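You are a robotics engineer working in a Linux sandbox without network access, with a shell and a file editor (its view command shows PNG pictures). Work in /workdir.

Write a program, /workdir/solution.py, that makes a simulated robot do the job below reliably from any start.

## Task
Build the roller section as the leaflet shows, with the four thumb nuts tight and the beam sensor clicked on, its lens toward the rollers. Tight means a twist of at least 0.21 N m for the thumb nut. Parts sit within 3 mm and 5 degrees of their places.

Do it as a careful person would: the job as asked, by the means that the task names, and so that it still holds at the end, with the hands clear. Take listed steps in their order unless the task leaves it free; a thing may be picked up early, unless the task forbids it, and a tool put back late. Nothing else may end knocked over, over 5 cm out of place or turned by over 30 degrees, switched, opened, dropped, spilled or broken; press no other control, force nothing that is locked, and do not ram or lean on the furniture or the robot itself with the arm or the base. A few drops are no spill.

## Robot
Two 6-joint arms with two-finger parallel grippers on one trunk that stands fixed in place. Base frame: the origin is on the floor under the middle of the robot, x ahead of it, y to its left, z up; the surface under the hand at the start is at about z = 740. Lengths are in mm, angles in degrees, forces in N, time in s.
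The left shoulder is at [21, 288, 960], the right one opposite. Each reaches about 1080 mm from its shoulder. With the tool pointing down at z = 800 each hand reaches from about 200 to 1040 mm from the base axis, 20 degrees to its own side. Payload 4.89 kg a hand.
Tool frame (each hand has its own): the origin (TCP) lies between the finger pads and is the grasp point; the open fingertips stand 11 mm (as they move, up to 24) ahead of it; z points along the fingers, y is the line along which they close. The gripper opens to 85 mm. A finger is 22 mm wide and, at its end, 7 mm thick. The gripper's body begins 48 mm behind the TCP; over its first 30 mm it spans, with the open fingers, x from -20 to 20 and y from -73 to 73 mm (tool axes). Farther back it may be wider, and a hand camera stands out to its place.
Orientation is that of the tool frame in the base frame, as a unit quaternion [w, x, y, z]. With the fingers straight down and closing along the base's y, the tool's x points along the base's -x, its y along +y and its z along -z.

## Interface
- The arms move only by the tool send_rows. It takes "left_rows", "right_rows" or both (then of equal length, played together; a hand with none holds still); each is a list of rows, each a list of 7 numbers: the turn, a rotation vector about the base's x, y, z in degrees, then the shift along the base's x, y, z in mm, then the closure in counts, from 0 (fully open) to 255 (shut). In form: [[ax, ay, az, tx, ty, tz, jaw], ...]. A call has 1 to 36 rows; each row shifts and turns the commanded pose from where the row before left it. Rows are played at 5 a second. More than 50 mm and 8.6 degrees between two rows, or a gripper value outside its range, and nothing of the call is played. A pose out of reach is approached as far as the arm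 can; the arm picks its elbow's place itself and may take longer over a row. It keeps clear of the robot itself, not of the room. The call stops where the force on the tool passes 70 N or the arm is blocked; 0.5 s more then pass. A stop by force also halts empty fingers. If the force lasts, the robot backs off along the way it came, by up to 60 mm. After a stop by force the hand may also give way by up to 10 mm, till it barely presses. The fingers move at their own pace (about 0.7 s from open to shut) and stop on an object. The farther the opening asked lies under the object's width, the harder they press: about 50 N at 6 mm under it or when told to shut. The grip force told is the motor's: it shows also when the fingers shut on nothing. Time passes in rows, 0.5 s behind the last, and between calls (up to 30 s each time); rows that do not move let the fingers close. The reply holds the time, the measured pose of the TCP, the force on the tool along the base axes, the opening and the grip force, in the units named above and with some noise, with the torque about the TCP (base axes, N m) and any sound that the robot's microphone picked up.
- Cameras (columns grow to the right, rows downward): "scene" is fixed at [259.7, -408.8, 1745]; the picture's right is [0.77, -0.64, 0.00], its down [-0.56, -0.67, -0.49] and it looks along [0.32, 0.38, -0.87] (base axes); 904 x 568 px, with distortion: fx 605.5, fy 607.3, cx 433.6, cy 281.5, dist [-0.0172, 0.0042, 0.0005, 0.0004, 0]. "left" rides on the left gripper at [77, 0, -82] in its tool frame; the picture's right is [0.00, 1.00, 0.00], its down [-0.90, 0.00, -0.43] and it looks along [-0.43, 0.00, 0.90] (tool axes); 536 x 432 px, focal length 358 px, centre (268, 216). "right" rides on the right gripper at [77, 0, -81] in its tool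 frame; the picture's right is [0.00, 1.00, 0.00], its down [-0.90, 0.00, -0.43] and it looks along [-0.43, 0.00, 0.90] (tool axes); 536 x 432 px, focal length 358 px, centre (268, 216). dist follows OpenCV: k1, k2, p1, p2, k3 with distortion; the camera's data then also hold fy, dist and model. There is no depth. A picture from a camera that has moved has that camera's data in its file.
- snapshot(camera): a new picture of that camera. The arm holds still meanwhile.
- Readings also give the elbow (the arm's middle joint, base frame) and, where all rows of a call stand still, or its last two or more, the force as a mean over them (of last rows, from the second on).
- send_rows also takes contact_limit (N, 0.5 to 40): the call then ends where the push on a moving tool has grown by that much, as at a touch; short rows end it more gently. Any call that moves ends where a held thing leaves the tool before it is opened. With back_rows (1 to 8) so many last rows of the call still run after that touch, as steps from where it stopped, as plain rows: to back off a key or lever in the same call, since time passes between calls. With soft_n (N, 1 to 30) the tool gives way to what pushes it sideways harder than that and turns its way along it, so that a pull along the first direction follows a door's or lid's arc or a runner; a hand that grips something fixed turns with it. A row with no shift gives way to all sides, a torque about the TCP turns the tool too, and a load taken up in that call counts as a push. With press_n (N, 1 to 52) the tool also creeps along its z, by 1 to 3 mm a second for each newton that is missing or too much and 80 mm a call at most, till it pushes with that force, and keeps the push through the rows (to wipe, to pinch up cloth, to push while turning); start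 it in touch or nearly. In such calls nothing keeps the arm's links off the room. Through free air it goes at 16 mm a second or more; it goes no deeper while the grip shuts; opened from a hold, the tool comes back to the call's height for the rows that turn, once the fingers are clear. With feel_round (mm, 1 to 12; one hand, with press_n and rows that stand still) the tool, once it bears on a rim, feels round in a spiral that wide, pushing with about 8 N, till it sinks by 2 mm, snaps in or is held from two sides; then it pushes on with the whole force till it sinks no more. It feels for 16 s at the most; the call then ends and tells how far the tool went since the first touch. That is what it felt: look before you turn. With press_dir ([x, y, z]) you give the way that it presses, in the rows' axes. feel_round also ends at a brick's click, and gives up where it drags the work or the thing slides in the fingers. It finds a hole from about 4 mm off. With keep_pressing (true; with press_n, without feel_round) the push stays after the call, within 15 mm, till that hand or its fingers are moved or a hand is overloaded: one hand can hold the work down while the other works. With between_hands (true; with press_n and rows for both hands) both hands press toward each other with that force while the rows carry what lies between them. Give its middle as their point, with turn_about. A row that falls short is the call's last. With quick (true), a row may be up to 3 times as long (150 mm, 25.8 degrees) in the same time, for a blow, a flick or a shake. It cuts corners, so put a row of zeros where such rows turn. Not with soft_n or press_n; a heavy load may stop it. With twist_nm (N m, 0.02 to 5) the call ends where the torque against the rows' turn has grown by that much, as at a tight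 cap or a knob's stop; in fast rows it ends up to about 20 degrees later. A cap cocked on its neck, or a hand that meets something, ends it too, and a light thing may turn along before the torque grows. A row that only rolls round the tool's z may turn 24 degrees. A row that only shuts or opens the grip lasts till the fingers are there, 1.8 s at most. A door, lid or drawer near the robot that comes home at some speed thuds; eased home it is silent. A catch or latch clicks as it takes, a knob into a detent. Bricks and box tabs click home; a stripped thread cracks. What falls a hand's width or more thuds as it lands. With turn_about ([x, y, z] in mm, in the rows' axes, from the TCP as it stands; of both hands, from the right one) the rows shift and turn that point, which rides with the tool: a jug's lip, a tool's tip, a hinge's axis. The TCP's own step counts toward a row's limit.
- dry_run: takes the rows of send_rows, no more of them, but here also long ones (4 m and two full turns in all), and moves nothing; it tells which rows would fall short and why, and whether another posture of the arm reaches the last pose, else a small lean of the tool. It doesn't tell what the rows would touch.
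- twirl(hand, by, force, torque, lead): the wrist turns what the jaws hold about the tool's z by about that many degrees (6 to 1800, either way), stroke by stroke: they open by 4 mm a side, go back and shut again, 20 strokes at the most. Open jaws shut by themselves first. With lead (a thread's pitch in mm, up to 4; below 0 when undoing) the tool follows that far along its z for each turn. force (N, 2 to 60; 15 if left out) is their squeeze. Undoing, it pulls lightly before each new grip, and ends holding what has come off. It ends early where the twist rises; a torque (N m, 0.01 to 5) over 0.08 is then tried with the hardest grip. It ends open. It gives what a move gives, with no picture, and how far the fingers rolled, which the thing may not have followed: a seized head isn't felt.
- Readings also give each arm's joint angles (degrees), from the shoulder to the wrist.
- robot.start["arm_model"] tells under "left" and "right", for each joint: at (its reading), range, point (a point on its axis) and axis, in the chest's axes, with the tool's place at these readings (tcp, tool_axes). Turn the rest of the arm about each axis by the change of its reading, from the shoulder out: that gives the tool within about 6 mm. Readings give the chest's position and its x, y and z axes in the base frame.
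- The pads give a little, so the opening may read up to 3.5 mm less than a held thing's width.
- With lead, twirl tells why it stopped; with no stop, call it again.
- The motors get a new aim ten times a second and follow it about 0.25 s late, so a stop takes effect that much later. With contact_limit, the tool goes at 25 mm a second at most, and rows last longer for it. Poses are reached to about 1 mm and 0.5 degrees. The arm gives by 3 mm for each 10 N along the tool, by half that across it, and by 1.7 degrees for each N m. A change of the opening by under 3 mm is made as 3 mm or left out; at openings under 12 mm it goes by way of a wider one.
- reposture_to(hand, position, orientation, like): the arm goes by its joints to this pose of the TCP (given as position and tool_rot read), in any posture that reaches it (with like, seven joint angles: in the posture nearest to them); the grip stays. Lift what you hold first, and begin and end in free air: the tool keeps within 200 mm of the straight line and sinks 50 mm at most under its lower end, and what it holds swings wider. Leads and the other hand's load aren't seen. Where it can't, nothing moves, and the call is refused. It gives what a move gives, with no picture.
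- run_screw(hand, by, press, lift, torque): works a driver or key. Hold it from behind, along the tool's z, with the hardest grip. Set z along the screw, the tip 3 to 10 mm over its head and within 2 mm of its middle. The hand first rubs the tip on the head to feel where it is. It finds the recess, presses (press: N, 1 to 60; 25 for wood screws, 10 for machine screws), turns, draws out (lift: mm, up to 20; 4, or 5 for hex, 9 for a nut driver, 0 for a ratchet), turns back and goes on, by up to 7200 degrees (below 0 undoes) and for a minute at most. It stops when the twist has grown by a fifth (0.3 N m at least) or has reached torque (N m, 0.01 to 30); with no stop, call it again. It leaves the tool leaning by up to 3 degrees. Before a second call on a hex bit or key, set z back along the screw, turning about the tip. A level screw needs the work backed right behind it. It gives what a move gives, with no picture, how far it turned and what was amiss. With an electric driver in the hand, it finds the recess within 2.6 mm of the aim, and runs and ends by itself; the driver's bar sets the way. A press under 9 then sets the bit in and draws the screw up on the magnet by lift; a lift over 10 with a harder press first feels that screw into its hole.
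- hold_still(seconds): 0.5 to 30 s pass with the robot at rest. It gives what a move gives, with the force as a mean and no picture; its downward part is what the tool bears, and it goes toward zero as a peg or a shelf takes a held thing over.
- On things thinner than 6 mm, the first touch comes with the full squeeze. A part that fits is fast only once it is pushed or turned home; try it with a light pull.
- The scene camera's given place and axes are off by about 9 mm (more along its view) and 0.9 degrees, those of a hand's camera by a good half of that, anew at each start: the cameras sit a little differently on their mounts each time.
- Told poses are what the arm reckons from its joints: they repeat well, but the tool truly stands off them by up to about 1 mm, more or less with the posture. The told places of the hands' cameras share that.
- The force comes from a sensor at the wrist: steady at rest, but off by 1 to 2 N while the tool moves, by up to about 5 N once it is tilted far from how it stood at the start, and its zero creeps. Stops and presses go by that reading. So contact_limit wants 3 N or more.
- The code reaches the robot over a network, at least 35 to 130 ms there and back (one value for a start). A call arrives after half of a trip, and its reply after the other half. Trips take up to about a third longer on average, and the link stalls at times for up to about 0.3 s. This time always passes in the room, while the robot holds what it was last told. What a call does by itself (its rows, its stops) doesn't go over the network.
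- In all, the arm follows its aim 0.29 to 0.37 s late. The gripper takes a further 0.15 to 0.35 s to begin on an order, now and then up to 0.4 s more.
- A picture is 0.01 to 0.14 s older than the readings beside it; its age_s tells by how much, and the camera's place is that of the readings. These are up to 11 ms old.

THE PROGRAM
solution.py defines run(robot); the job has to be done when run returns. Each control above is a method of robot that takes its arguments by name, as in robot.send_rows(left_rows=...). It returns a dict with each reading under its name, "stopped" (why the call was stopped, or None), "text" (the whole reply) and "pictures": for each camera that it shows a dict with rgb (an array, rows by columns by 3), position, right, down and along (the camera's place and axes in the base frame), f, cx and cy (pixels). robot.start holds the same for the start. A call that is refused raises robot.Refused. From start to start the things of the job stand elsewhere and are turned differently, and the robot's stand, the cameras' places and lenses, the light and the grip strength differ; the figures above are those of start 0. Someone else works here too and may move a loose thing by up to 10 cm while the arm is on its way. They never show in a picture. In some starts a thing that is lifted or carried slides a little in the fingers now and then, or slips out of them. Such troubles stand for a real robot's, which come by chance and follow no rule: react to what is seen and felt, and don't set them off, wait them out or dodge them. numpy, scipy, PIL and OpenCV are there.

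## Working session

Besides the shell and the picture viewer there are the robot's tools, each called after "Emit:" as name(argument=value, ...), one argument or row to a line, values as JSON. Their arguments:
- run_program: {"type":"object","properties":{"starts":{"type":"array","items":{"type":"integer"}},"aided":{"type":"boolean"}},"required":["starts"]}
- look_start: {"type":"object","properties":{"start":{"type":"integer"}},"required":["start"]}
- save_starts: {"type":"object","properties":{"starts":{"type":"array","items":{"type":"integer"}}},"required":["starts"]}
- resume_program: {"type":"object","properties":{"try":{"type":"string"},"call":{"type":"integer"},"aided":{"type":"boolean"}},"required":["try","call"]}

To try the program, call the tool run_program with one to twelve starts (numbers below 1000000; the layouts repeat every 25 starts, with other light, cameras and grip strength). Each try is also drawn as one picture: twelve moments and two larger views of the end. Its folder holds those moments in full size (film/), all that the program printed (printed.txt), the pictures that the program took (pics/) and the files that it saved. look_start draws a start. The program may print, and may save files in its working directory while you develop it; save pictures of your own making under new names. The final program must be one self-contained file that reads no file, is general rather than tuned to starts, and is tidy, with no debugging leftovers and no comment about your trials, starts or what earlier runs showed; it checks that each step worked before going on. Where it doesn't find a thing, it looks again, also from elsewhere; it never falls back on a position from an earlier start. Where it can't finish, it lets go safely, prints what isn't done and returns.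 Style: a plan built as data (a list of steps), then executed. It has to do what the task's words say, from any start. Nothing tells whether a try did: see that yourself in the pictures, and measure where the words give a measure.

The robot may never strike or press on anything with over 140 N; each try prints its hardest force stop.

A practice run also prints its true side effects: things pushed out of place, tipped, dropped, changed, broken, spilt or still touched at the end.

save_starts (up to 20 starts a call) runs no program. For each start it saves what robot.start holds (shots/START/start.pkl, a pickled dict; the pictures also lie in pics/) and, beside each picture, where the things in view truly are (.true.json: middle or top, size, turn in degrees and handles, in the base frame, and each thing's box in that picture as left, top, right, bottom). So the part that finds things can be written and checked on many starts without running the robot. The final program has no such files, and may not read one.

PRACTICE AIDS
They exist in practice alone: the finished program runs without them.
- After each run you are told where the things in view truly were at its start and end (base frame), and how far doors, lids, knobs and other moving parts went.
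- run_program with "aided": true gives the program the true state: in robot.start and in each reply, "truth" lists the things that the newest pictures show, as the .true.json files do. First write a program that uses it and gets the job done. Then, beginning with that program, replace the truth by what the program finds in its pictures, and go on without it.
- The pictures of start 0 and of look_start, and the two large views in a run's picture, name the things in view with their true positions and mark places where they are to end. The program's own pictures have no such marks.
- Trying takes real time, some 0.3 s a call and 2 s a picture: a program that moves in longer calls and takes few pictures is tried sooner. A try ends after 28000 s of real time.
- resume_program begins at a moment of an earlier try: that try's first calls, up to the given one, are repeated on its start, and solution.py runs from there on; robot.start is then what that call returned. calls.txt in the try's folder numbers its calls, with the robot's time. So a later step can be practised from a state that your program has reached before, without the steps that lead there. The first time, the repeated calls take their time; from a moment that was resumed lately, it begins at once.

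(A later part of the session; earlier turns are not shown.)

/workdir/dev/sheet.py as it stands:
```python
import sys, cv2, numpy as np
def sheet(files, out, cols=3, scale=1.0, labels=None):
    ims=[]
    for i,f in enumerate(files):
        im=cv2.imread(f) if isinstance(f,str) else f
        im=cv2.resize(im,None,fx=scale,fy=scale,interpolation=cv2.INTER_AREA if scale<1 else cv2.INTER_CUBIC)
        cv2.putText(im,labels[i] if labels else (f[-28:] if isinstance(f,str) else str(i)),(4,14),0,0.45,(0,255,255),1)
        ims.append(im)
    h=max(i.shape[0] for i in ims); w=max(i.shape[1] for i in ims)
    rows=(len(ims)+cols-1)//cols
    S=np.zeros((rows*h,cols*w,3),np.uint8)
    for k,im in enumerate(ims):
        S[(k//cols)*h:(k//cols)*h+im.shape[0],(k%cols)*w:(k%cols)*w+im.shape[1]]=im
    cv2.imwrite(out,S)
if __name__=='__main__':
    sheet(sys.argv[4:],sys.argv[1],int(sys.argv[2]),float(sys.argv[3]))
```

Emit:
run_program(
  starts=[1,2,3,4,5,6,7,16],
  aided=true,
)

```text
start 1: the program ran to its end; ended at 13 s after 13 calls; force stops 0; side effects: none; picture: runs/004_start1/film.png
truly, at the start (base frame, mm): roller frame middle [712.0, -35.0, 787.0], turned -87.0 degrees; lane roller middle [709.0, 311.0, 764.0], turned -93.0 degrees; lane roller middle [765.0, 307.0, 764.0], turned -93.0 degrees; lane roller middle [895.0, 340.0, 752.0], turned 101.0 degrees; lane roller middle [653.0, 314.0, 764.0], turned -93.0 degrees; lane roller middle [697.0, -345.0, 764.0], turned -90.0 degrees; brake roller middle [753.0, -345.0, 764.0], turned -90.0 degrees; lane roller middle [910.0, -332.0, 752.0], turned -55.0 degrees; lane roller middle [632.0, -501.0, 752.0], turned -27.0 degrees; keeper bar middle [572.0, 184.0, 744.0], turned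 -89.0 degrees; guide rail middle [527.0, 135.0, 754.0], turned -92.0 degrees; keeper bar middle [570.0, -159.0, 744.0], turned -92.0 degrees; guide rail middle [486.0, -136.0, 754.0], turned -91.0 degrees; end stop middle [929.0, -58.0, 768.0], turned -178.0 degrees; thumb nut middle [563.0, 414.0, 748.0], turned 84.0 degrees; thumb nut middle [496.0, 350.0, 748.0], turned -125.0 degrees
truly, at the end (base frame, mm): roller frame middle [712.0, -35.0, 787.0], turned -87.0 degrees; lane roller middle [709.0, 311.0, 764.0], turned -93.0 degrees; lane roller middle [765.0, 307.0, 764.0], turned -93.0 degrees; lane roller middle [895.0, 340.0, 752.0], turned 101.0 degrees; lane roller middle [653.0, 314.0, 764.0], turned -93.0 degrees; lane roller middle [697.0, -345.0, 764.0], turned -90.0 degrees; brake roller middle [753.0, -345.0, 764.0], turned -90.0 degrees; lane roller middle [910.0, -332.0, 752.0], turned -55.0 degrees; lane roller middle [632.0, -501.0, 752.0], turned -27.0 degrees; keeper bar middle [572.0, 184.0, 744.0], turned -89.0 degrees; guide rail middle [527.0, 135.0, 754.0], turned -92.0 degrees; keeper bar middle [570.0, -159.0, 744.0], turned -92.0 degrees; guide rail middle [486.0, -136.0, 754.0], turned -91.0 degrees; end stop middle [929.0, -58.0, 768.0], turned -178.0 degrees; thumb nut middle [563.0, 414.0, 748.0], turned 84.0 degrees; thumb nut middle [496.0, 350.0, 748.0], turned -125.0 degrees
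[492.2, 295.0, 1099.9] [491.5, -364.5, 1099.7] None
taken ['stopped', 'text', 'taken', 'truth', 'pictures']
[662.5, 264.6, 1029.7] [662.5, -334.9, 1029.7] None
go right [ 500 -450 1100] -> [ 499.4 -450.  1100.7] t 6.4 F [-0.1, -0.2, -0.4] w 85.3 []
go left [ 512.  -35. 1090.] -> [ 511.3  -35.4 1090.4] t 8.8 F [1.3, 1.1, 0.6] w 85.3 []
go left [ 789.7  -15.  1007.5] -> [ 790.5  -14.8 1008.1] t 11.1 F [0.7, 0.9, 2.2] w 85.3 []
go left [752. 155. 930.] -> [751.7 155.6 930.2] t 13.1 F [0.4, 0.7, 0.3] w 85.3 []

start 2: the program ran to its end; ended at 13 s after 13 calls; force stops 0; side effects: none; picture: runs/004_start2/film.png
truly, at the start (base frame, mm): roller frame middle [765.0, 85.0, 787.0], turned -90.0 degrees; lane roller middle [917.0, 432.0, 752.0], turned 100.0 degrees; lane roller middle [711.0, 531.0, 752.0], turned 170.0 degrees; lane roller middle [855.0, 395.0, 764.0], turned -88.0 degrees; lane roller middle [639.0, 104.0, 759.0], turned -87.0 degrees; lane roller middle [811.0, -224.0, 764.0], turned -94.0 degrees; brake roller middle [867.0, -228.0, 764.0], turned -94.0 degrees; lane roller middle [1011.0, -230.0, 752.0], turned -116.0 degrees; lane roller middle [755.0, -220.0, 764.0], turned -94.0 degrees; keeper bar middle [628.0, 282.0, 744.0], turned -89.0 degrees; guide rail middle [560.0, 270.0, 754.0], turned 100.0 degrees; keeper bar middle [623.0, -175.0, 744.0], turned -91.0 degrees; guide rail middle [535.0, -67.0, 754.0], turned 81.0 degrees; end stop middle [976.0, 77.0, 768.0], turned 175.0 degrees; thumb nut middle [557.0, 558.0, 748.0], turned 17.0 degrees; thumb nut middle [574.0, 471.0, 748.0], turned -63.0 degrees
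truly, at the end (base frame, mm): roller frame middle [765.0, 85.0, 787.0], turned -90.0 degrees; lane roller middle [917.0, 432.0, 752.0], turned 100.0 degrees; lane roller middle [711.0, 531.0, 752.0], turned 170.0 degrees; lane roller middle [855.0, 395.0, 764.0], turned -88.0 degrees; lane roller middle [639.0, 104.0, 759.0], turned -87.0 degrees; lane roller middle [811.0, -224.0, 764.0], turned -94.0 degrees; brake roller middle [867.0, -228.0, 764.0], turned -94.0 degrees; lane roller middle [1011.0, -230.0, 752.0], turned -116.0 degrees; lane roller middle [755.0, -220.0, 764.0], turned -94.0 degrees; keeper bar middle [628.0, 282.0, 744.0], turned -89.0 degrees; guide rail middle [560.0, 270.0, 754.0], turned 100.0 degrees; keeper bar middle [623.0, -175.0, 744.0], turned -91.0 degrees; guide rail middle [535.0, -67.0, 754.0], turned 81.0 degrees; end stop middle [976.0, 77.0, 768.0], turned 175.0 degrees; thumb nut middle [557.0, 558.0, 748.0], turned 17.0 degrees; thumb nut middle [574.0, 471.0, 748.0], turned -63.0 degrees
[544.5, 415.1, 1099.7] [545.0, -244.9, 1100.0] None
taken ['stopped', 'text', 'taken', 'truth', 'pictures']
[715.7, 384.7, 1030.1] [715.4, -214.2, 1029.2] None
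go right [ 500 -450 1100] -> [ 498.9 -450.6 1099.9] t 6.4 F [0.7, 0.0, -0.4] w 85.2 []
go left [ 565.   85. 1090.] -> [ 564.5   85.6 1090. ] t 8.7 F [0.0, 0.2, 0.2] w 85.2 []
go left [ 842.7  105.  1007.5] -> [ 843.   104.5 1007.4] t 10.8 F [-0.1, 0.2, -0.2] w 85.2 []
go left [805. 275. 930.] -> [804.4 275.  930.5] t 12.6 F [-0.3, -0.2, 0.3] w 85.2 []

start 3: the program ran to its end; ended at 15 s after 13 calls; force stops 0; side effects: none; picture: runs/004_start3/film.png
truly, at the start (base frame, mm): roller frame middle [763.0, 58.0, 787.0], turned -88.0 degrees; lane roller middle [740.0, 368.0, 764.0], turned -83.0 degrees; lane roller middle [795.0, 375.0, 764.0], turned -83.0 degrees; lane roller middle [960.0, 385.0, 752.0], turned 67.0 degrees; lane roller middle [755.0, 539.0, 752.0], turned -20.0 degrees; lane roller middle [753.0, -321.0, 757.0], turned -11.0 degrees; brake roller middle [977.0, -145.0, 752.0], turned 80.0 degrees; lane roller middle [895.0, -278.0, 764.0], turned -88.0 degrees; lane roller middle [547.0, -141.0, 752.0], turned -90.0 degrees; keeper bar middle [616.0, 298.0, 744.0], turned -93.0 degrees; guide rail middle [570.0, 255.0, 754.0], turned -90.0 degrees; keeper bar middle [631.0, -105.0, 744.0], turned -90.0 degrees; guide rail middle [527.0, -15.0, 754.0], turned -91.0 degrees; end stop middle [931.0, 117.0, 768.0], turned -173.0 degrees; thumb nut middle [525.0, 403.0, 748.0], turned 117.0 degrees; thumb nut middle [604.0, 563.0, 748.0], turned -165.0 degrees
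truly, at the end (base frame, mm): roller frame middle [763.0, 58.0, 787.0], turned -88.0 degrees; lane roller middle [740.0, 368.0, 764.0], turned -83.0 degrees; lane roller middle [795.0, 375.0, 764.0], turned -83.0 degrees; lane roller middle [960.0, 385.0, 752.0], turned 67.0 degrees; lane roller middle [755.0, 539.0, 752.0], turned -20.0 degrees; lane roller middle [753.0, -321.0, 757.0], turned -11.0 degrees; brake roller middle [977.0, -145.0, 752.0], turned 80.0 degrees; lane roller middle [895.0, -278.0, 764.0], turned -88.0 degrees; lane roller middle [547.0, -141.0, 752.0], turned -90.0 degrees; keeper bar middle [616.0, 298.0, 744.0], turned -93.0 degrees; guide rail middle [570.0, 255.0, 754.0], turned -90.0 degrees; keeper bar middle [631.0, -105.0, 744.0], turned -90.0 degrees; guide rail middle [527.0, -15.0, 754.0], turned -91.0 degrees; end stop middle [931.0, 117.0, 768.0], turned -173.0 degrees; thumb nut middle [525.0, 403.0, 748.0], turned 117.0 degrees; thumb nut middle [604.0, 563.0, 748.0], turned -165.0 degrees
[542.2, 387.4, 1099.9] [542.9, -271.8, 1100.5] None
taken ['stopped', 'text', 'taken', 'truth', 'pictures']
[713.8, 358.5, 1029.6] [714.1, -243.4, 1029.2] None
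go right [ 500 -450 1100] -> [ 500.  -448.2 1100.4] t 8.2 F [0.2, 0.1, 1.2] w 85.1 []
go left [ 563.   58. 1090.] -> [ 562.9   57.9 1091.5] t 10.5 F [-0.2, -0.1, 0.2] w 85.1 []
go left [ 840.7   78.  1007.5] -> [ 841.2   78.1 1006.7] t 12.8 F [0.9, 2.3, 0.0] w 85.1 []
go left [803. 248. 930.] -> [802.9 249.1 931.1] t 14.7 F [-0.7, -0.5, 0.1] w 85.1 []

start 4: the program ran to its end; ended at 13 s after 13 calls; force stops 0; side effects: none; picture: runs/004_start4/film.png
truly, at the start (base frame, mm): roller frame middle [749.0, -91.0, 787.0], turned -97.0 degrees; lane roller middle [690.0, 227.0, 764.0], turned -88.0 degrees; lane roller middle [594.0, 367.0, 752.0], turned -178.0 degrees; lane roller middle [898.0, 243.0, 752.0], turned -55.0 degrees; lane roller middle [634.0, 226.0, 764.0], turned -88.0 degrees; lane roller middle [693.0, -420.0, 764.0], turned -89.0 degrees; brake roller middle [749.0, -419.0, 764.0], turned -89.0 degrees; lane roller middle [875.0, -414.0, 755.0], turned 168.0 degrees; lane roller middle [548.0, -282.0, 760.0], turned 94.0 degrees; keeper bar middle [561.0, 80.0, 744.0], turned -88.0 degrees; guide rail middle [483.0, 117.0, 754.0], turned -89.0 degrees; keeper bar middle [556.0, -297.0, 744.0], turned -84.0 degrees; guide rail middle [478.0, -260.0, 754.0], turned 97.0 degrees; end stop middle [934.0, -261.0, 768.0], turned 165.0 degrees; thumb nut middle [633.0, 418.0, 748.0], turned 89.0 degrees; thumb nut middle [535.0, 284.0, 748.0], turned -82.0 degrees
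truly, at the end (base frame, mm): roller frame middle [749.0, -91.0, 787.0], turned -97.0 degrees; lane roller middle [690.0, 227.0, 764.0], turned -88.0 degrees; lane roller middle [594.0, 367.0, 752.0], turned -178.0 degrees; lane roller middle [898.0, 243.0, 752.0], turned -55.0 degrees; lane roller middle [634.0, 226.0, 764.0], turned -88.0 degrees; lane roller middle [693.0, -420.0, 764.0], turned -89.0 degrees; brake roller middle [749.0, -419.0, 764.0], turned -89.0 degrees; lane roller middle [875.0, -414.0, 755.0], turned 168.0 degrees; lane roller middle [548.0, -282.0, 760.0], turned 94.0 degrees; keeper bar middle [561.0, 80.0, 744.0], turned -88.0 degrees; guide rail middle [483.0, 117.0, 754.0], turned -89.0 degrees; keeper bar middle [556.0, -297.0, 744.0], turned -84.0 degrees; guide rail middle [478.0, -260.0, 754.0], turned 97.0 degrees; end stop middle [934.0, -261.0, 768.0], turned 165.0 degrees; thumb nut middle [633.0, 418.0, 748.0], turned 89.0 degrees; thumb nut middle [535.0, 284.0, 748.0], turned -82.0 degrees
[529.1, 239.3, 1100.4] [528.7, -421.4, 1099.9] None
taken ['stopped', 'text', 'taken', 'truth', 'pictures']
[699.7, 208.9, 1029.2] [699.0, -390.3, 1030.5] None
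go right [ 500 -450 1100] -> [ 500.3 -449.7 1099.9] t 6.2 F [0.4, -0.4, -0.5] w 85.0 []
go left [ 549.  -91. 1090.] -> [ 549.2  -91.4 1090.5] t 8.6 F [0.3, 0.1, 0.2] w 85.0 []
go left [ 826.7  -71.  1007.5] -> [ 826.1  -71.1 1007.4] t 10.9 F [-1.1, 0.4, 0.3] w 85.0 []
go left [789.  99. 930.] -> [788.7  99.1 930.4] t 12.7 F [0.0, 0.2, 0.4] w 85.0 []

start 5: the program ran to its end; ended at 14 s after 13 calls; force stops 0; side effects: none; picture: runs/004_start5/film.png
truly, at the start (base frame, mm): roller frame middle [788.0, 68.0, 787.0], turned -88.0 degrees; lane roller middle [859.0, 407.0, 764.0], turned -96.0 degrees; lane roller middle [915.0, 401.0, 764.0], turned -96.0 degrees; lane roller middle [1040.0, 462.0, 755.0], turned 8.0 degrees; lane roller middle [581.0, 390.0, 752.0], turned 92.0 degrees; lane roller middle [764.0, -281.0, 764.0], turned -93.0 degrees; brake roller middle [630.0, -367.0, 752.0], turned -99.0 degrees; lane roller middle [876.0, -287.0, 764.0], turned -93.0 degrees; lane roller middle [575.0, -88.0, 752.0], turned -92.0 degrees; keeper bar middle [631.0, 238.0, 744.0], turned -91.0 degrees; guide rail middle [556.0, 289.0, 754.0], turned -90.0 degrees; keeper bar middle [627.0, -102.0, 744.0], turned -86.0 degrees; guide rail middle [555.0, -74.0, 754.0], turned -92.0 degrees; end stop middle [937.0, -222.0, 768.0], turned 4.0 degrees; thumb nut middle [619.0, 542.0, 748.0], turned 141.0 degrees; thumb nut middle [741.0, 554.0, 748.0], turned 78.0 degrees
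truly, at the end (base frame, mm): roller frame middle [788.0, 68.0, 787.0], turned -88.0 degrees; lane roller middle [859.0, 407.0, 764.0], turned -96.0 degrees; lane roller middle [915.0, 401.0, 764.0], turned -96.0 degrees; lane roller middle [1040.0, 462.0, 755.0], turned 8.0 degrees; lane roller middle [581.0, 390.0, 752.0], turned 92.0 degrees; lane roller middle [764.0, -281.0, 764.0], turned -93.0 degrees; brake roller middle [630.0, -367.0, 752.0], turned -99.0 degrees; lane roller middle [876.0, -287.0, 764.0], turned -93.0 degrees; lane roller middle [575.0, -88.0, 752.0], turned -92.0 degrees; keeper bar middle [631.0, 238.0, 744.0], turned -91.0 degrees; guide rail middle [556.0, 289.0, 754.0], turned -90.0 degrees; keeper bar middle [627.0, -102.0, 744.0], turned -86.0 degrees; guide rail middle [555.0, -74.0, 754.0], turned -92.0 degrees; end stop middle [937.0, -222.0, 768.0], turned 4.0 degrees; thumb nut middle [619.0, 542.0, 748.0], turned 141.0 degrees; thumb nut middle [741.0, 554.0, 748.0], turned 78.0 degrees
[568.1, 397.9, 1100.1] [568.1, -261.9, 1099.9] None
taken ['stopped', 'text', 'taken', 'truth', 'pictures']
[737.6, 367.8, 1029.8] [737.6, -232.2, 1030.1] None
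go right [ 500 -450 1100] -> [ 499.6 -449.9 1099.1] t 7.1 F [0.3, -0.2, 0.0] w 85.2 []
go left [ 588.   68. 1090.] -> [ 587.6   67.4 1090.6] t 9.4 F [0.1, 0.4, -0.3] w 85.2 []
go left [ 865.7   88.  1007.5] -> [ 865.3   88.3 1007.1] t 11.8 F [0.5, -1.1, -1.2] w 85.2 []
go left [828. 258. 930.] -> [827.3 257.7 931.1] t 13.7 F [-0.1, -0.4, -0.1] w 85.2 []

start 6: the program ran to its end; ended at 13 s after 13 calls; force stops 0; side effects: none; picture: runs/004_start6/film.png
truly, at the start (base frame, mm): roller frame middle [791.0, 38.0, 787.0], turned -84.0 degrees; lane roller middle [747.0, 345.0, 764.0], turned -90.0 degrees; lane roller middle [803.0, 345.0, 764.0], turned -90.0 degrees; lane roller middle [918.0, 377.0, 752.0], turned 80.0 degrees; lane roller middle [707.0, 487.0, 752.0], turned -179.0 degrees; lane roller middle [624.0, -425.0, 752.0], turned -11.0 degrees; brake roller middle [747.0, -296.0, 764.0], turned 90.0 degrees; lane roller middle [859.0, -295.0, 764.0], turned -90.0 degrees; lane roller middle [644.0, -266.0, 760.0], turned 83.0 degrees; keeper bar middle [531.0, 87.0, 744.0], turned -88.0 degrees; guide rail middle [590.0, 219.0, 754.0], turned -94.0 degrees; keeper bar middle [639.0, -218.0, 744.0], turned -89.0 degrees; guide rail middle [569.0, -168.0, 754.0], turned -91.0 degrees; end stop middle [962.0, 34.0, 768.0], turned 3.0 degrees; thumb nut middle [602.0, 429.0, 748.0], turned -141.0 degrees; thumb nut middle [626.0, 544.0, 748.0], turned 74.0 degrees
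truly, at the end (base frame, mm): roller frame middle [791.0, 38.0, 787.0], turned -84.0 degrees; lane roller middle [747.0, 345.0, 764.0], turned -90.0 degrees; lane roller middle [803.0, 345.0, 764.0], turned -90.0 degrees; lane roller middle [918.0, 377.0, 752.0], turned 80.0 degrees; lane roller middle [707.0, 487.0, 752.0], turned -179.0 degrees; lane roller middle [624.0, -425.0, 752.0], turned -11.0 degrees; brake roller middle [747.0, -296.0, 764.0], turned 90.0 degrees; lane roller middle [859.0, -295.0, 764.0], turned -90.0 degrees; lane roller middle [644.0, -266.0, 760.0], turned 83.0 degrees; keeper bar middle [531.0, 87.0, 744.0], turned -88.0 degrees; guide rail middle [590.0, 219.0, 754.0], turned -94.0 degrees; keeper bar middle [639.0, -218.0, 744.0], turned -89.0 degrees; guide rail middle [569.0, -168.0, 754.0], turned -91.0 degrees; end stop middle [962.0, 34.0, 768.0], turned 3.0 degrees; thumb nut middle [602.0, 429.0, 748.0], turned -141.0 degrees; thumb nut middle [626.0, 544.0, 748.0], turned 74.0 degrees
[570.5, 367.9, 1100.1] [570.9, -291.9, 1099.9] None
taken ['stopped', 'text', 'taken', 'truth', 'pictures']
[741.9, 337.7, 1029.9] [740.8, -262.0, 1029.6] None
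go right [ 500 -450 1100] -> [ 499.8 -450.3 1100.6] t 6.4 F [0.6, 0.1, 0.6] w 85.1 []
go left [ 591.   38. 1090.] -> [ 590.5   37.2 1090.3] t 8.8 F [0.5, -0.2, -0.5] w 85.1 []
go left [ 868.7   58.  1007.5] -> [ 868.8   59.  1007.9] t 11.0 F [-0.3, -0.2, -0.3] w 85.1 []
go left [831. 228. 930.] -> [830.9 227.5 930. ] t 12.9 F [0.4, -0.9, 0.0] w 85.1 []

start 7: the program ran to its end; ended at 13 s after 13 calls; force stops 0; side effects: none; picture: runs/004_start7/film.png
truly, at the start (base frame, mm): roller frame middle [864.0, 21.0, 787.0], turned -85.0 degrees; lane roller middle [849.0, 331.0, 764.0], turned -92.0 degrees; lane roller middle [1053.0, 363.0, 752.0], turned -93.0 degrees; lane roller middle [961.0, 328.0, 764.0], turned -92.0 degrees; lane roller middle [793.0, 332.0, 764.0], turned -92.0 degrees; lane roller middle [890.0, -305.0, 764.0], turned -85.0 degrees; brake roller middle [945.0, -300.0, 764.0], turned -85.0 degrees; lane roller middle [1086.0, -325.0, 752.0], turned -37.0 degrees; lane roller middle [682.0, -243.0, 752.0], turned -88.0 degrees; keeper bar middle [714.0, 221.0, 744.0], turned -90.0 degrees; guide rail middle [681.0, 250.0, 754.0], turned -91.0 degrees; keeper bar middle [730.0, -155.0, 744.0], turned -90.0 degrees; guide rail middle [633.0, -174.0, 754.0], turned 88.0 degrees; end stop middle [1049.0, -32.0, 768.0], turned -150.0 degrees; thumb nut middle [918.0, 511.0, 748.0], turned -108.0 degrees; thumb nut middle [739.0, 501.0, 748.0], turned 124.0 degrees
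truly, at the end (base frame, mm): roller frame middle [864.0, 21.0, 787.0], turned -85.0 degrees; lane roller middle [849.0, 331.0, 764.0], turned -92.0 degrees; lane roller middle [1053.0, 363.0, 752.0], turned -93.0 degrees; lane roller middle [961.0, 328.0, 764.0], turned -92.0 degrees; lane roller middle [793.0, 332.0, 764.0], turned -92.0 degrees; lane roller middle [890.0, -305.0, 764.0], turned -85.0 degrees; brake roller middle [945.0, -300.0, 764.0], turned -85.0 degrees; lane roller middle [1086.0, -325.0, 752.0], turned -37.0 degrees; lane roller middle [682.0, -243.0, 752.0], turned -88.0 degrees; keeper bar middle [714.0, 221.0, 744.0], turned -90.0 degrees; guide rail middle [681.0, 250.0, 754.0], turned -91.0 degrees; keeper bar middle [730.0, -155.0, 744.0], turned -90.0 degrees; guide rail middle [633.0, -174.0, 754.0], turned 88.0 degrees; end stop middle [1049.0, -32.0, 768.0], turned -150.0 degrees; thumb nut middle [918.0, 511.0, 748.0], turned -108.0 degrees; thumb nut middle [739.0, 501.0, 748.0], turned 124.0 degrees
[644.5, 351.2, 1099.8] [643.9, -308.5, 1099.5] None
taken ['stopped', 'text', 'taken', 'truth', 'pictures']
[813.5, 320.9, 1029.5] [814.6, -279.0, 1029.9] None
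go right [ 500 -450 1100] -> [ 498.8 -449.9 1100.2] t 6.7 F [0.1, -0.2, 0.2] w 85.1 []
go left [ 664.   21. 1090.] -> [ 664.    20.7 1090.4] t 9.0 F [0.1, 0.1, 0.1] w 85.1 []
go left [ 941.7   41.  1007.5] -> [ 941.3   41.4 1008.8] t 11.2 F [0.2, 1.7, 0.4] w 85.1 []
go left [904. 211. 930.] -> [904.3 211.  928.9] t 13.2 F [0.0, 0.0, 0.5] w 85.1 []

start 16: the program ran to its end; ended at 14 s after 13 calls; force stops 0; side effects: none; picture: runs/004_start16/film.png
truly, at the start (base frame, mm): roller frame middle [880.0, 79.0, 787.0], turned -89.0 degrees; lane roller middle [864.0, 451.0, 764.0], turned -100.0 degrees; lane roller middle [920.0, 442.0, 764.0], turned -100.0 degrees; lane roller middle [1044.0, 374.0, 755.0], turned -28.0 degrees; lane roller middle [742.0, 375.0, 752.0], turned -97.0 degrees; lane roller middle [847.0, -245.0, 764.0], turned -90.0 degrees; brake roller middle [1037.0, -279.0, 752.0], turned 68.0 degrees; lane roller middle [959.0, -245.0, 764.0], turned -90.0 degrees; lane roller middle [736.0, -225.0, 760.0], turned -71.0 degrees; keeper bar middle [701.0, 163.0, 744.0], turned 90.0 degrees; guide rail middle [657.0, 310.0, 754.0], turned -86.0 degrees; keeper bar middle [741.0, -138.0, 744.0], turned -93.0 degrees; guide rail middle [670.0, -105.0, 754.0], turned -90.0 degrees; end stop middle [1048.0, 22.0, 768.0], turned 152.0 degrees; thumb nut middle [646.0, 582.0, 748.0], turned 66.0 degrees; thumb nut middle [722.0, 525.0, 748.0], turned -48.0 degrees
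truly, at the end (base frame, mm): roller frame middle [880.0, 79.0, 787.0], turned -89.0 degrees; lane roller middle [864.0, 451.0, 764.0], turned -100.0 degrees; lane roller middle [920.0, 442.0, 764.0], turned -100.0 degrees; lane roller middle [1044.0, 374.0, 755.0], turned -28.0 degrees; lane roller middle [742.0, 375.0, 752.0], turned -97.0 degrees; lane roller middle [847.0, -245.0, 764.0], turned -90.0 degrees; brake roller middle [1037.0, -279.0, 752.0], turned 68.0 degrees; lane roller middle [959.0, -245.0, 764.0], turned -90.0 degrees; lane roller middle [736.0, -225.0, 760.0], turned -71.0 degrees; keeper bar middle [701.0, 163.0, 744.0], turned 90.0 degrees; guide rail middle [657.0, 310.0, 754.0], turned -86.0 degrees; keeper bar middle [741.0, -138.0, 744.0], turned -93.0 degrees; guide rail middle [670.0, -105.0, 754.0], turned -90.0 degrees; end stop middle [1048.0, 22.0, 768.0], turned 152.0 degrees; thumb nut middle [646.0, 582.0, 748.0], turned 66.0 degrees; thumb nut middle [722.0, 525.0, 748.0], turned -48.0 degrees
[660.3, 409.2, 1100.2] [660.2, -251.1, 1100.2] None
taken ['stopped', 'text', 'taken', 'truth', 'pictures']
[829.3, 378.6, 1029.6] [829.6, -220.6, 1030.0] None
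go right [ 500 -450 1100] -> [ 499.4 -449.7 1100.4] t 7.3 F [0.1, 0.4, 0.7] w 85.3 []
go left [ 680.   79. 1090.] -> [ 680.3   79.2 1090.1] t 9.6 F [0.5, 0.9, -0.2] w 85.3 []
go left [ 957.7   99.  1007.5] -> [ 956.6   98.8 1007.8] t 11.8 F [0.6, 2.0, 0.0] w 85.3 []
go left [920. 269. 930.] -> [920.7 268.6 929.7] t 13.6 F [0.1, 0.1, 0.5] w 85.3 []
```

```bash
cd /workdir; ls runs/004_start1/pics | grep png | tr '\n' ' '; python3 - <<'E'
import cv2,sys,glob
sys.path.insert(0,'dev')
from sheet import sheet
S=[1,2,3,4,5,6,7,16]
f=lambda s:sorted(glob.glob(f'runs/004_start{s}/pics/*_left.png'))
sheet([cv2.imread(f(s)[-2])[::-1,::-1][100:].copy() for s in S],'view/a.png',3,1.2,[str(s) for s in S])
sheet([cv2.imread(f(s)[-1])[::-1,::-1].copy() for s in S],'view/b.png',3,1.1,[str(s) for s in S])
E
```

```text
000_left.png 000_right.png 000_scene.png 002_left.png 003_right.png 005_left.png 006_right.png 010_left.png 012_left.png 015_left.png 
```

View /workdir/view/a.png

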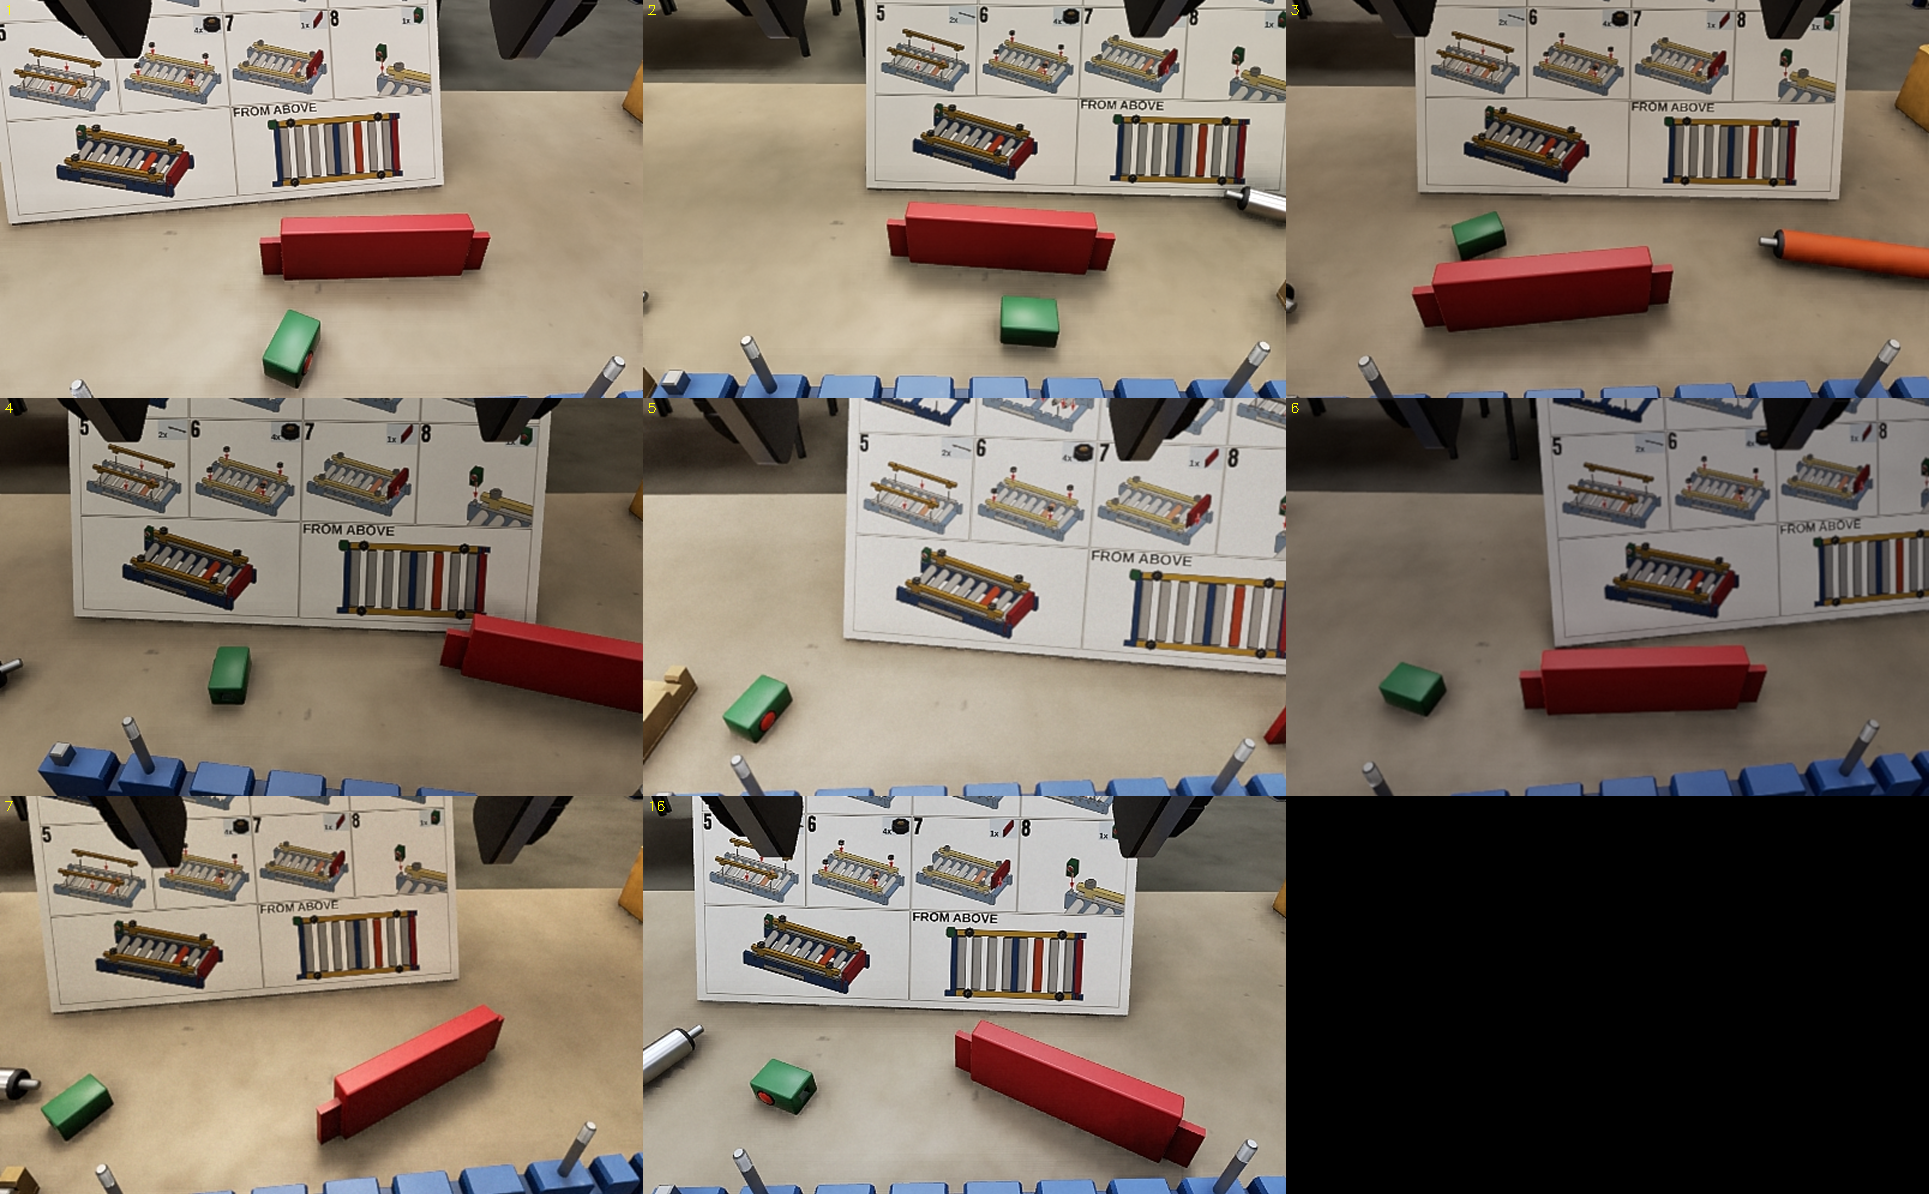

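View /workdir/view/b.png

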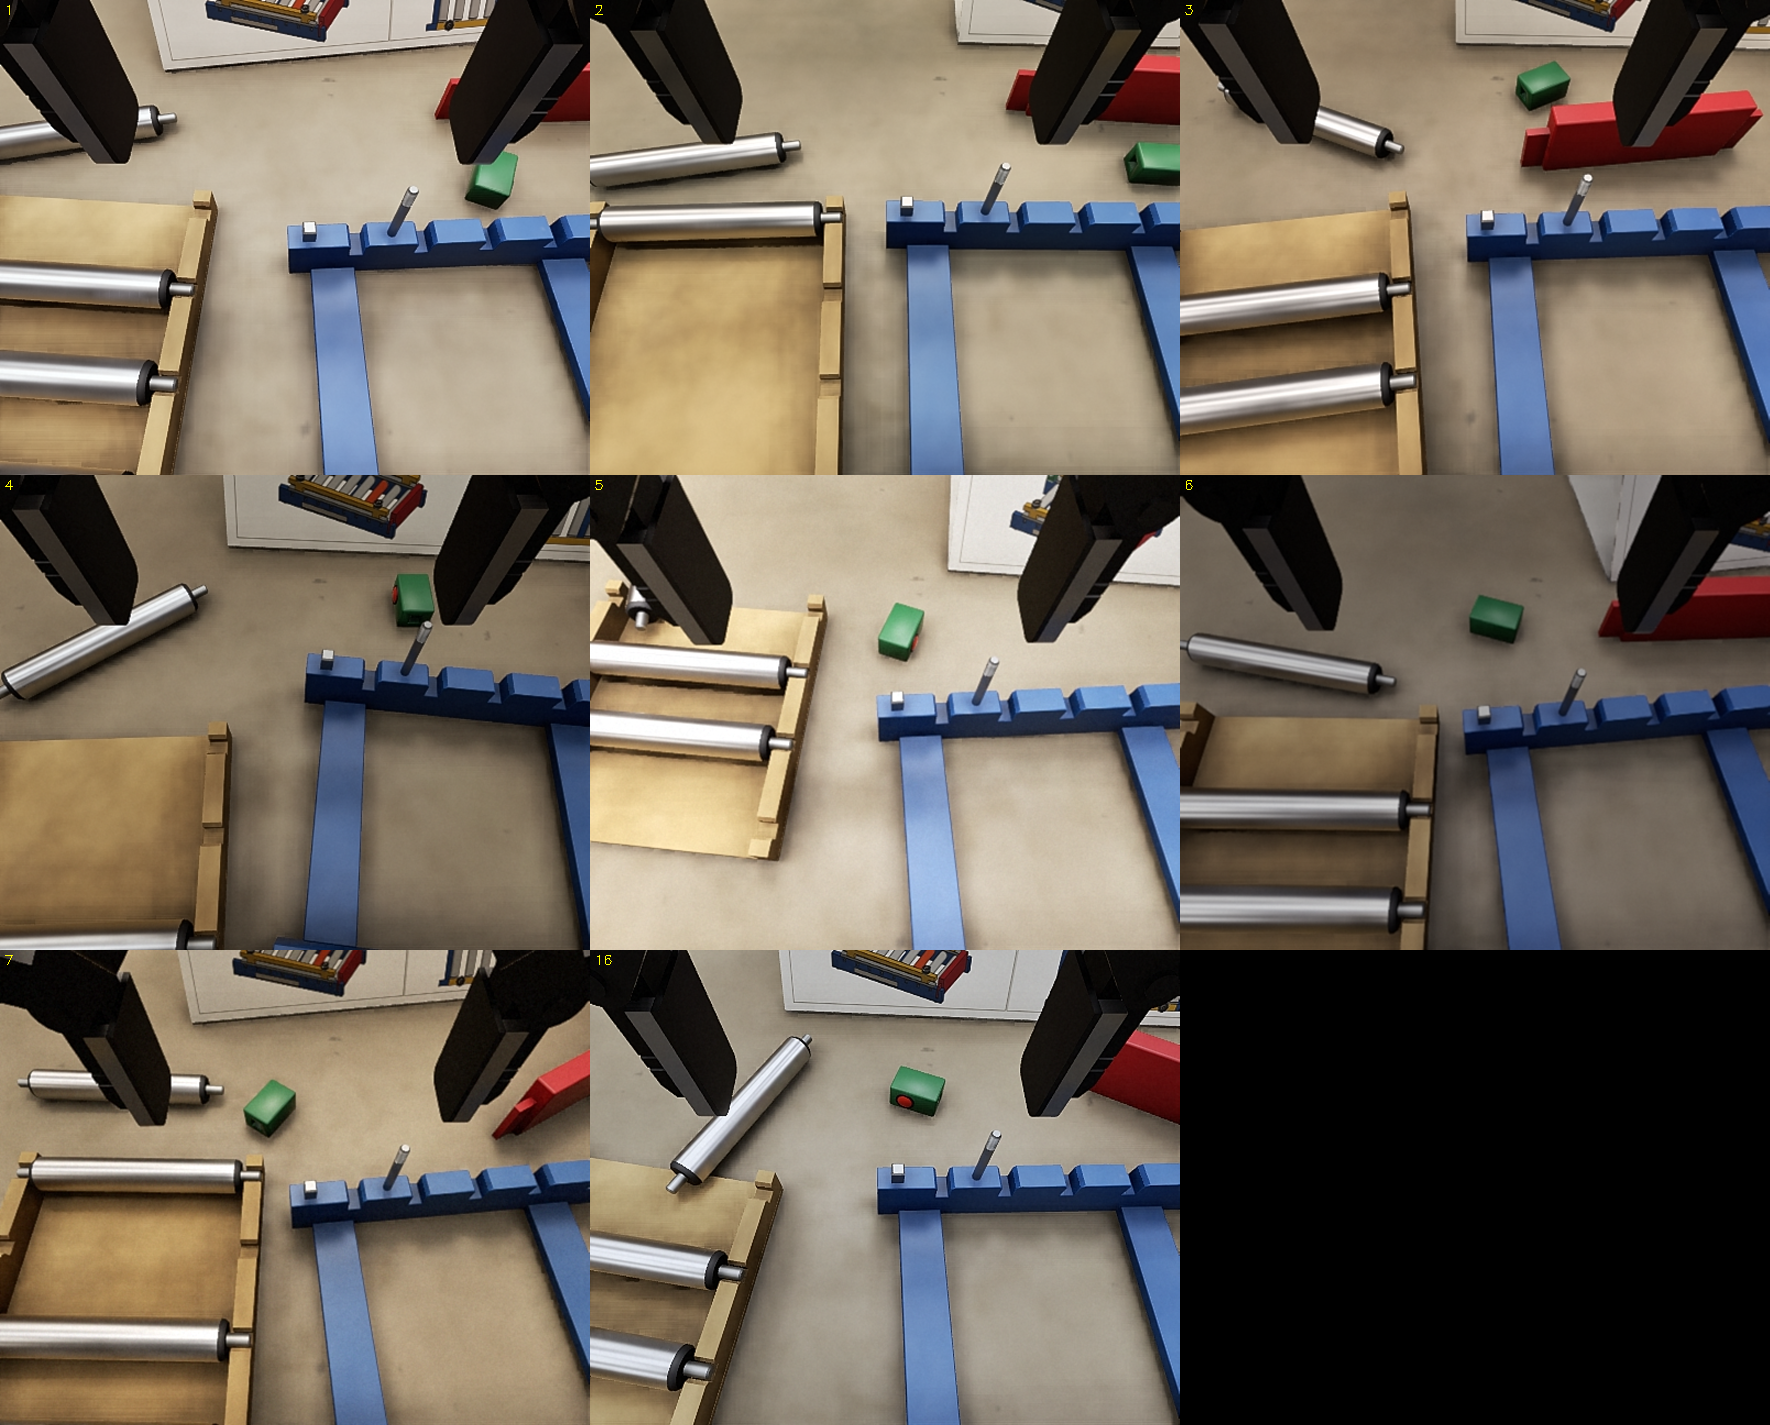

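```bash
cd /workdir; cat > dev/xbase.py <<'E'
import math, json, pickle
import numpy as np, cv2
from scipy.spatial.transform import Rotation as Rot
np.set_printoptions(precision=2, suppress=True, linewidth=160)
def quat_to_rot(q):
    return Rot.from_quat([q[1], q[2], q[3], q[0]]).as_matrix()
def rz(a): return Rot.from_euler('z', a, degrees=True).as_matrix()
def ry(a): return Rot.from_euler('y', a, degrees=True).as_matrix()
def rx(a): return Rot.from_euler('x', a, degrees=True).as_matrix()
DOWN = np.diag([-1., 1., -1.])
def down(yaw=0., pitch=0., roll=0.):
    return rz(yaw) @ ry(-pitch) @ rx(roll) @ DOWN
CAM = np.array([77., 0, -82.])
class X:
    def __init__(s, robot):
        s.r = robot; s.last = robot.start; s.jaw = {'left': 0, 'right': 0}; s.n = 0; s.pics = []
        s.log = open('log.txt', 'w')
    def say(s, *a): print(*a, file=s.log, flush=True)
    def pose(s, h):
        return np.array(s.last[h + '_position'], float), quat_to_rot(s.last[h + '_tool_rot'])
    def rows(s, h, p, R=None, jaw=None, step=45., astep=8.):
        p0, R0 = s.pose(h)
        R = R0 if R is None else R
        rv = Rot.from_matrix(R @ R0.T).as_rotvec(degrees=True)
        d = np.asarray(p, float) - p0
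        n = max(1, int(math.ceil(max(np.linalg.norm(d) / step, np.linalg.norm(rv) / astep))))
        if jaw is not None: s.jaw[h] = jaw
        return [[*map(float, rv / n), *map(float, d / n), s.jaw[h]]] * n
    def send(s, h, rows, **k):
        for i in range(0, len(rows), 36):
            s.last = s.r.send_rows(**{h + '_rows': rows[i:i + 36]}, **k)
            if s.last['stopped']:
                s.say('stopped', s.last['stopped']); break
        return s.last
    def state(s, h, tag=''):
        r = s.last
        s.say(tag, h, r[h + '_position'], 't', r['time_s'], 'F', r[h + '_contact_force'], 'T', r[h + '_ft_torque'], 'w', r[h+'_grip_width'], r[h+'_grip_force'], [l for l in r['text'].split('\n') if not l.startswith(('left', 'right', 'chest', 'time_s'))])
    def go(s, h, p, R=None, jaw=None, step=45., astep=8., still=0, **k):
        rows = s.rows(h, p, R, jaw, step, astep)
        r = s.send(h, rows + [[0] * 6 + [s.jaw[h]]] * still, **k)
        s.state(h, 'go %s ->' % np.round(p, 1))
        return r
    def grip(s, h, jaw):
        s.jaw[h] = jaw
        s.send(h, [[0] * 6 + [jaw]]); s.state(h, 'grip %d' % jaw)
    def look(s, h, target, dist, R):
        along = R @ np.array([-.431, 0, .902])
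        s.go(h, np.asarray(target, float) - dist * along - R @ CAM, R, still=2)
        return s.snap(h)
    def snap(s, cam):
        r = s.r.snapshot(camera=cam)
        p = dict(r['pictures'][cam]); p['name'] = cam; p['truth'] = r.get('truth')
        if cam != 'scene':
            p['tcp'], p['R'] = s.pose(cam); p['width'] = s.last[cam + '_grip_width']
        s.say('snap', len(s.pics), cam)
        s.pics.append(p)
        return p
    def done(s):
        pickle.dump(s.pics, open('pics.pkl', 'wb'))
E
cat > dev/x3.py <<'E'

def run(robot):
    x = X(robot)
    L = 'left'
    x.go('right', [500, -480, 1100], down())
    x.go(L, [600, 200, 1050], down())
    for tgt, d, yaw, pitch in [([794, 60, 770], 380, 0, 0), ([794, 130, 780], 260, 0, 0), ([794, 130, 780], 260, 0, -20), ([794, 130, 780], 260, 0, 25),
                               ([794, 110, 780], 260, -45, 5), ([794, 110, 780], 260, -90, 0), ([794, 0, 780], 300, -90, 20), ([760, 130, 780], 260, 45, 0), ([740, 160, 780], 260, 90, 0),
                               ([710, 140, 790], 170, 0, 35), ([875, 160, 790], 190, 0, 20), ([720, -130, 790], 180, 0, 35), ([800, -130, 780], 260, 0, 0),
                               ([955, 65, 750], 230, -30, 15), ([930, -100, 760], 280, -30, 20),
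                               ([510, 400, 750], 190, 0, 30), ([510, 400, 750], 190, 0, -20), ([510, 299, 750], 300, 0, 20), ([570, 439, 750], 160, 0, 0), ([557, 260, 750], 190, 0, -20),
                               ([630, 290, 750], 180, 0, -20), ([760, 320, 750], 280, 0, 0), ([760, 320, 750], 280, -90, 15)]:
        p, R = x.pose(L)
        if p[2] < 900: x.go(L, [p[0], p[1], 900])
        x.look(L, tgt, d, down(yaw, pitch))
    x.go(L, [620, 500, 900], down())
    for j in (0, 40, 80, 120, 150, 170, 190, 210, 230, 255):
        x.grip(L, j); x.snap(L)
    x.go(L, [620, 520, 790], down())
    x.go(L, [620, 520, 755], down(), step=2, contact_limit=4)
    x.go(L, [620, 520, 900], down())
    x.go(L, [770, 80, 900], down(3))
    x.go(L, [770, 80, 785], down(3))
    x.go(L, [700, 80, 785], down(3), step=3, contact_limit=35)
    x.go(L, x.pose(L)[0] + [10, 0, 0])
    x.go(L, x.pose(L)[0] + [0, 0, 150])
    x.snap(L)
    x.done()
E
cat dev/xbase.py dev/x3.py > solution.py
```

```text
(no output)
```

Emit:
run_program(
  starts=[0],
  aided=true,
)

```text
start 0: the program ran to its end; ended at 111 s after 87 calls; force stops 0; side effects: none; picture: runs/005_start0/film.png
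truly, at the start (base frame, mm): roller frame middle [794.0, 9.0, 787.0], turned -87.0 degrees; lane roller middle [789.0, 322.0, 764.0], turned -95.0 degrees; lane roller middle [845.0, 317.0, 764.0], turned -95.0 degrees; lane roller middle [945.0, 363.0, 755.0], turned 53.0 degrees; lane roller middle [557.0, 217.0, 752.0], turned 92.0 degrees; lane roller middle [772.0, -299.0, 764.0], turned -89.0 degrees; brake roller middle [892.0, -289.0, 757.0], turned 3.0 degrees; lane roller middle [745.0, -436.0, 752.0], turned 5.0 degrees; lane roller middle [716.0, -300.0, 764.0], turned -89.0 degrees; keeper bar middle [648.0, 180.0, 744.0], turned -84.0 degrees; guide rail middle [510.0, 299.0, 754.0], turned -90.0 degrees; keeper bar middle [629.0, -179.0, 744.0], turned 96.0 degrees; guide rail middle [574.0, -138.0, 754.0], turned -92.0 degrees; end stop middle [967.0, -123.0, 768.0], turned -11.0 degrees; thumb nut middle [570.0, 439.0, 748.0], turned -86.0 degrees; thumb nut middle [531.0, -243.0, 748.0], turned 178.0 degrees
truly, at the end (base frame, mm): roller frame middle [780.0, 10.0, 787.0], turned -85.0 degrees; lane roller middle [789.0, 322.0, 764.0], turned -95.0 degrees; lane roller middle [845.0, 317.0, 764.0], turned -95.0 degrees; lane roller middle [945.0, 363.0, 755.0], turned 53.0 degrees; lane roller middle [557.0, 217.0, 752.0], turned 92.0 degrees; lane roller middle [772.0, -299.0, 764.0], turned -89.0 degrees; brake roller middle [892.0, -289.0, 757.0], turned 3.0 degrees; lane roller middle [745.0, -436.0, 752.0], turned 5.0 degrees; lane roller middle [716.0, -300.0, 764.0], turned -89.0 degrees; keeper bar middle [648.0, 180.0, 744.0], turned -84.0 degrees; guide rail middle [510.0, 299.0, 754.0], turned -90.0 degrees; keeper bar middle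 [629.0, -179.0, 744.0], turned 96.0 degrees; guide rail middle [574.0, -138.0, 754.0], turned -92.0 degrees; end stop middle [967.0, -123.0, 768.0], turned -11.0 degrees; thumb nut middle [570.0, 439.0, 748.0], turned -86.0 degrees; thumb nut middle [756.0, 513.0, 748.0], turned 22.0 degrees
```

```bash
cd /workdir; ls runs/005_start0; grep -v snap runs/005_start0/log.txt | cut -c1-250 | tail -22; python3 - <<'E'
import cv2,sys,pickle
sys.path.insert(0,'dev')
from sheet import sheet
P=pickle.load(open('runs/005_start0/pics.pkl','rb'))
print(len(P))
f=lambda i:P[i]['rgb'][::-1,::-1,::-1].copy()
I=[9,10,11,13,14,15,16,18,19]
sheet([f(i) for i in I],'view/a.png',3,1.2,[str(s) for s in I])
E
```

```text
calls.txt
film
film.png
log.txt
pics
pics.pkl
printed.txt
solution.py
go [716.3 320.  920.6] -> left [716.1, 319.9, 920.6] t 70.0 F [-0.2, -0.4, -0.5] T [0.04, -0.05, 0.0] w 85.3 0.0 []
go [760.  406.3 903.4] -> left [760.7, 406.3, 903.4] t 73.8 F [-1.3, -0.2, -0.1] T [0.01, -0.18, 0.04] w 85.3 0.0 []
go [620 500 900] -> left [620.4, 500.1, 900.4] t 77.1 F [0.4, -0.6, -0.1] T [0.1, 0.06, 0.0] w 85.3 0.0 []
grip 0 left [620.5, 500.0, 900.4] t 78.1 F [0.7, -0.6, -0.1] T [0.11, 0.09, -0.01] w 85.3 0.1 []
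grip 40 left [620.5, 500.0, 900.4] t 79.7 F [0.7, -0.5, -0.2] T [0.09, 0.08, 0.0] w 72.4 0.1 []
grip 80 left [620.5, 500.0, 900.4] t 81.2 F [0.4, -0.5, -0.3] T [0.1, 0.05, 0.0] w 58.3 0.0 []
grip 120 left [620.5, 500.0, 900.4] t 82.7 F [0.4, -0.8, 0.1] T [0.14, 0.05, -0.01] w 45.4 0.1 []
grip 150 left [620.5, 500.0, 900.4] t 84.2 F [0.5, -0.4, -0.1] T [0.08, 0.06, -0.01] w 35.3 0.1 []
grip 170 left [620.5, 500.0, 900.4] t 85.7 F [0.4, -0.3, -0.3] T [0.08, 0.06, -0.01] w 28.4 0.0 []
grip 190 left [620.5, 500.0, 900.4] t 87.0 F [0.3, -0.7, -0.3] T [0.11, 0.03, -0.01] w 21.2 0.0 []
grip 210 left [620.5, 500.0, 900.4] t 88.5 F [0.6, -0.6, 0.1] T [0.1, 0.08, 0.0] w 15.1 0.1 []
grip 230 left [620.5, 500.0, 900.4] t 90.0 F [0.2, -0.4, 0.0] T [0.07, 0.02, -0.01] w 8.6 0.1 []
grip 255 left [620.5, 500.0, 900.4] t 91.5 F [0.7, -0.3, -0.5] T [0.06, 0.09, 0.0] w 0.0 39.8 []
go [620 520 790] -> left [619.8, 520.5, 789.5] t 93.3 F [-0.2, -0.5, 0.3] T [0.06, -0.03, -0.01] w 0.0 40.7 []
stopped stopped in row 16 (left hand): the force on the tool changed by as much as was asked; the commanded pose now lies on the row's line, as far along as the tool got
go [620 520 755] -> left [620.2, 520.4, 764.0] t 97.1 F [0.2, -0.4, 0.9] T [0.02, 0.0, 0.01] w 0.0 39.8 ["stopped in row 16 (left hand): the force on the tool changed by as much as was asked; the commanded pose now lies on the row's line, as far alon
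go [620 520 900] -> left [619.2, 519.8, 900.0] t 98.7 F [0.0, -0.4, -0.6] T [0.04, 0.01, 0.0] w 0.0 40.0 []
go [770  80 900] -> left [769.9, 79.6, 899.8] t 101.7 F [0.2, 0.2, -0.1] T [-0.05, 0.01, 0.0] w 0.0 40.3 []
go [770  80 785] -> left [770.3, 80.1, 784.6] t 103.1 F [-0.1, 0.1, 0.1] T [-0.02, -0.04, -0.01] w 0.0 40.5 []
go [700  80 785] -> left [707.5, 80.8, 788.3] t 108.7 F [19.2, 0.5, 1.8] T [-0.06, 0.07, 0.05] w 0.0 39.6 []
go [717.5  80.8 788.3] -> left [710.3, 80.5, 785.0] t 109.7 F [0.1, 0.3, 0.4] T [-0.08, -0.01, -0.01] w 0.0 39.7 []
go [710.3  80.5 935. ] -> left [710.6, 80.2, 935.2] t 111.3 F [0.3, 0.1, -0.4] T [-0.03, 0.04, -0.03] w 0.0 40.2 []
34
```

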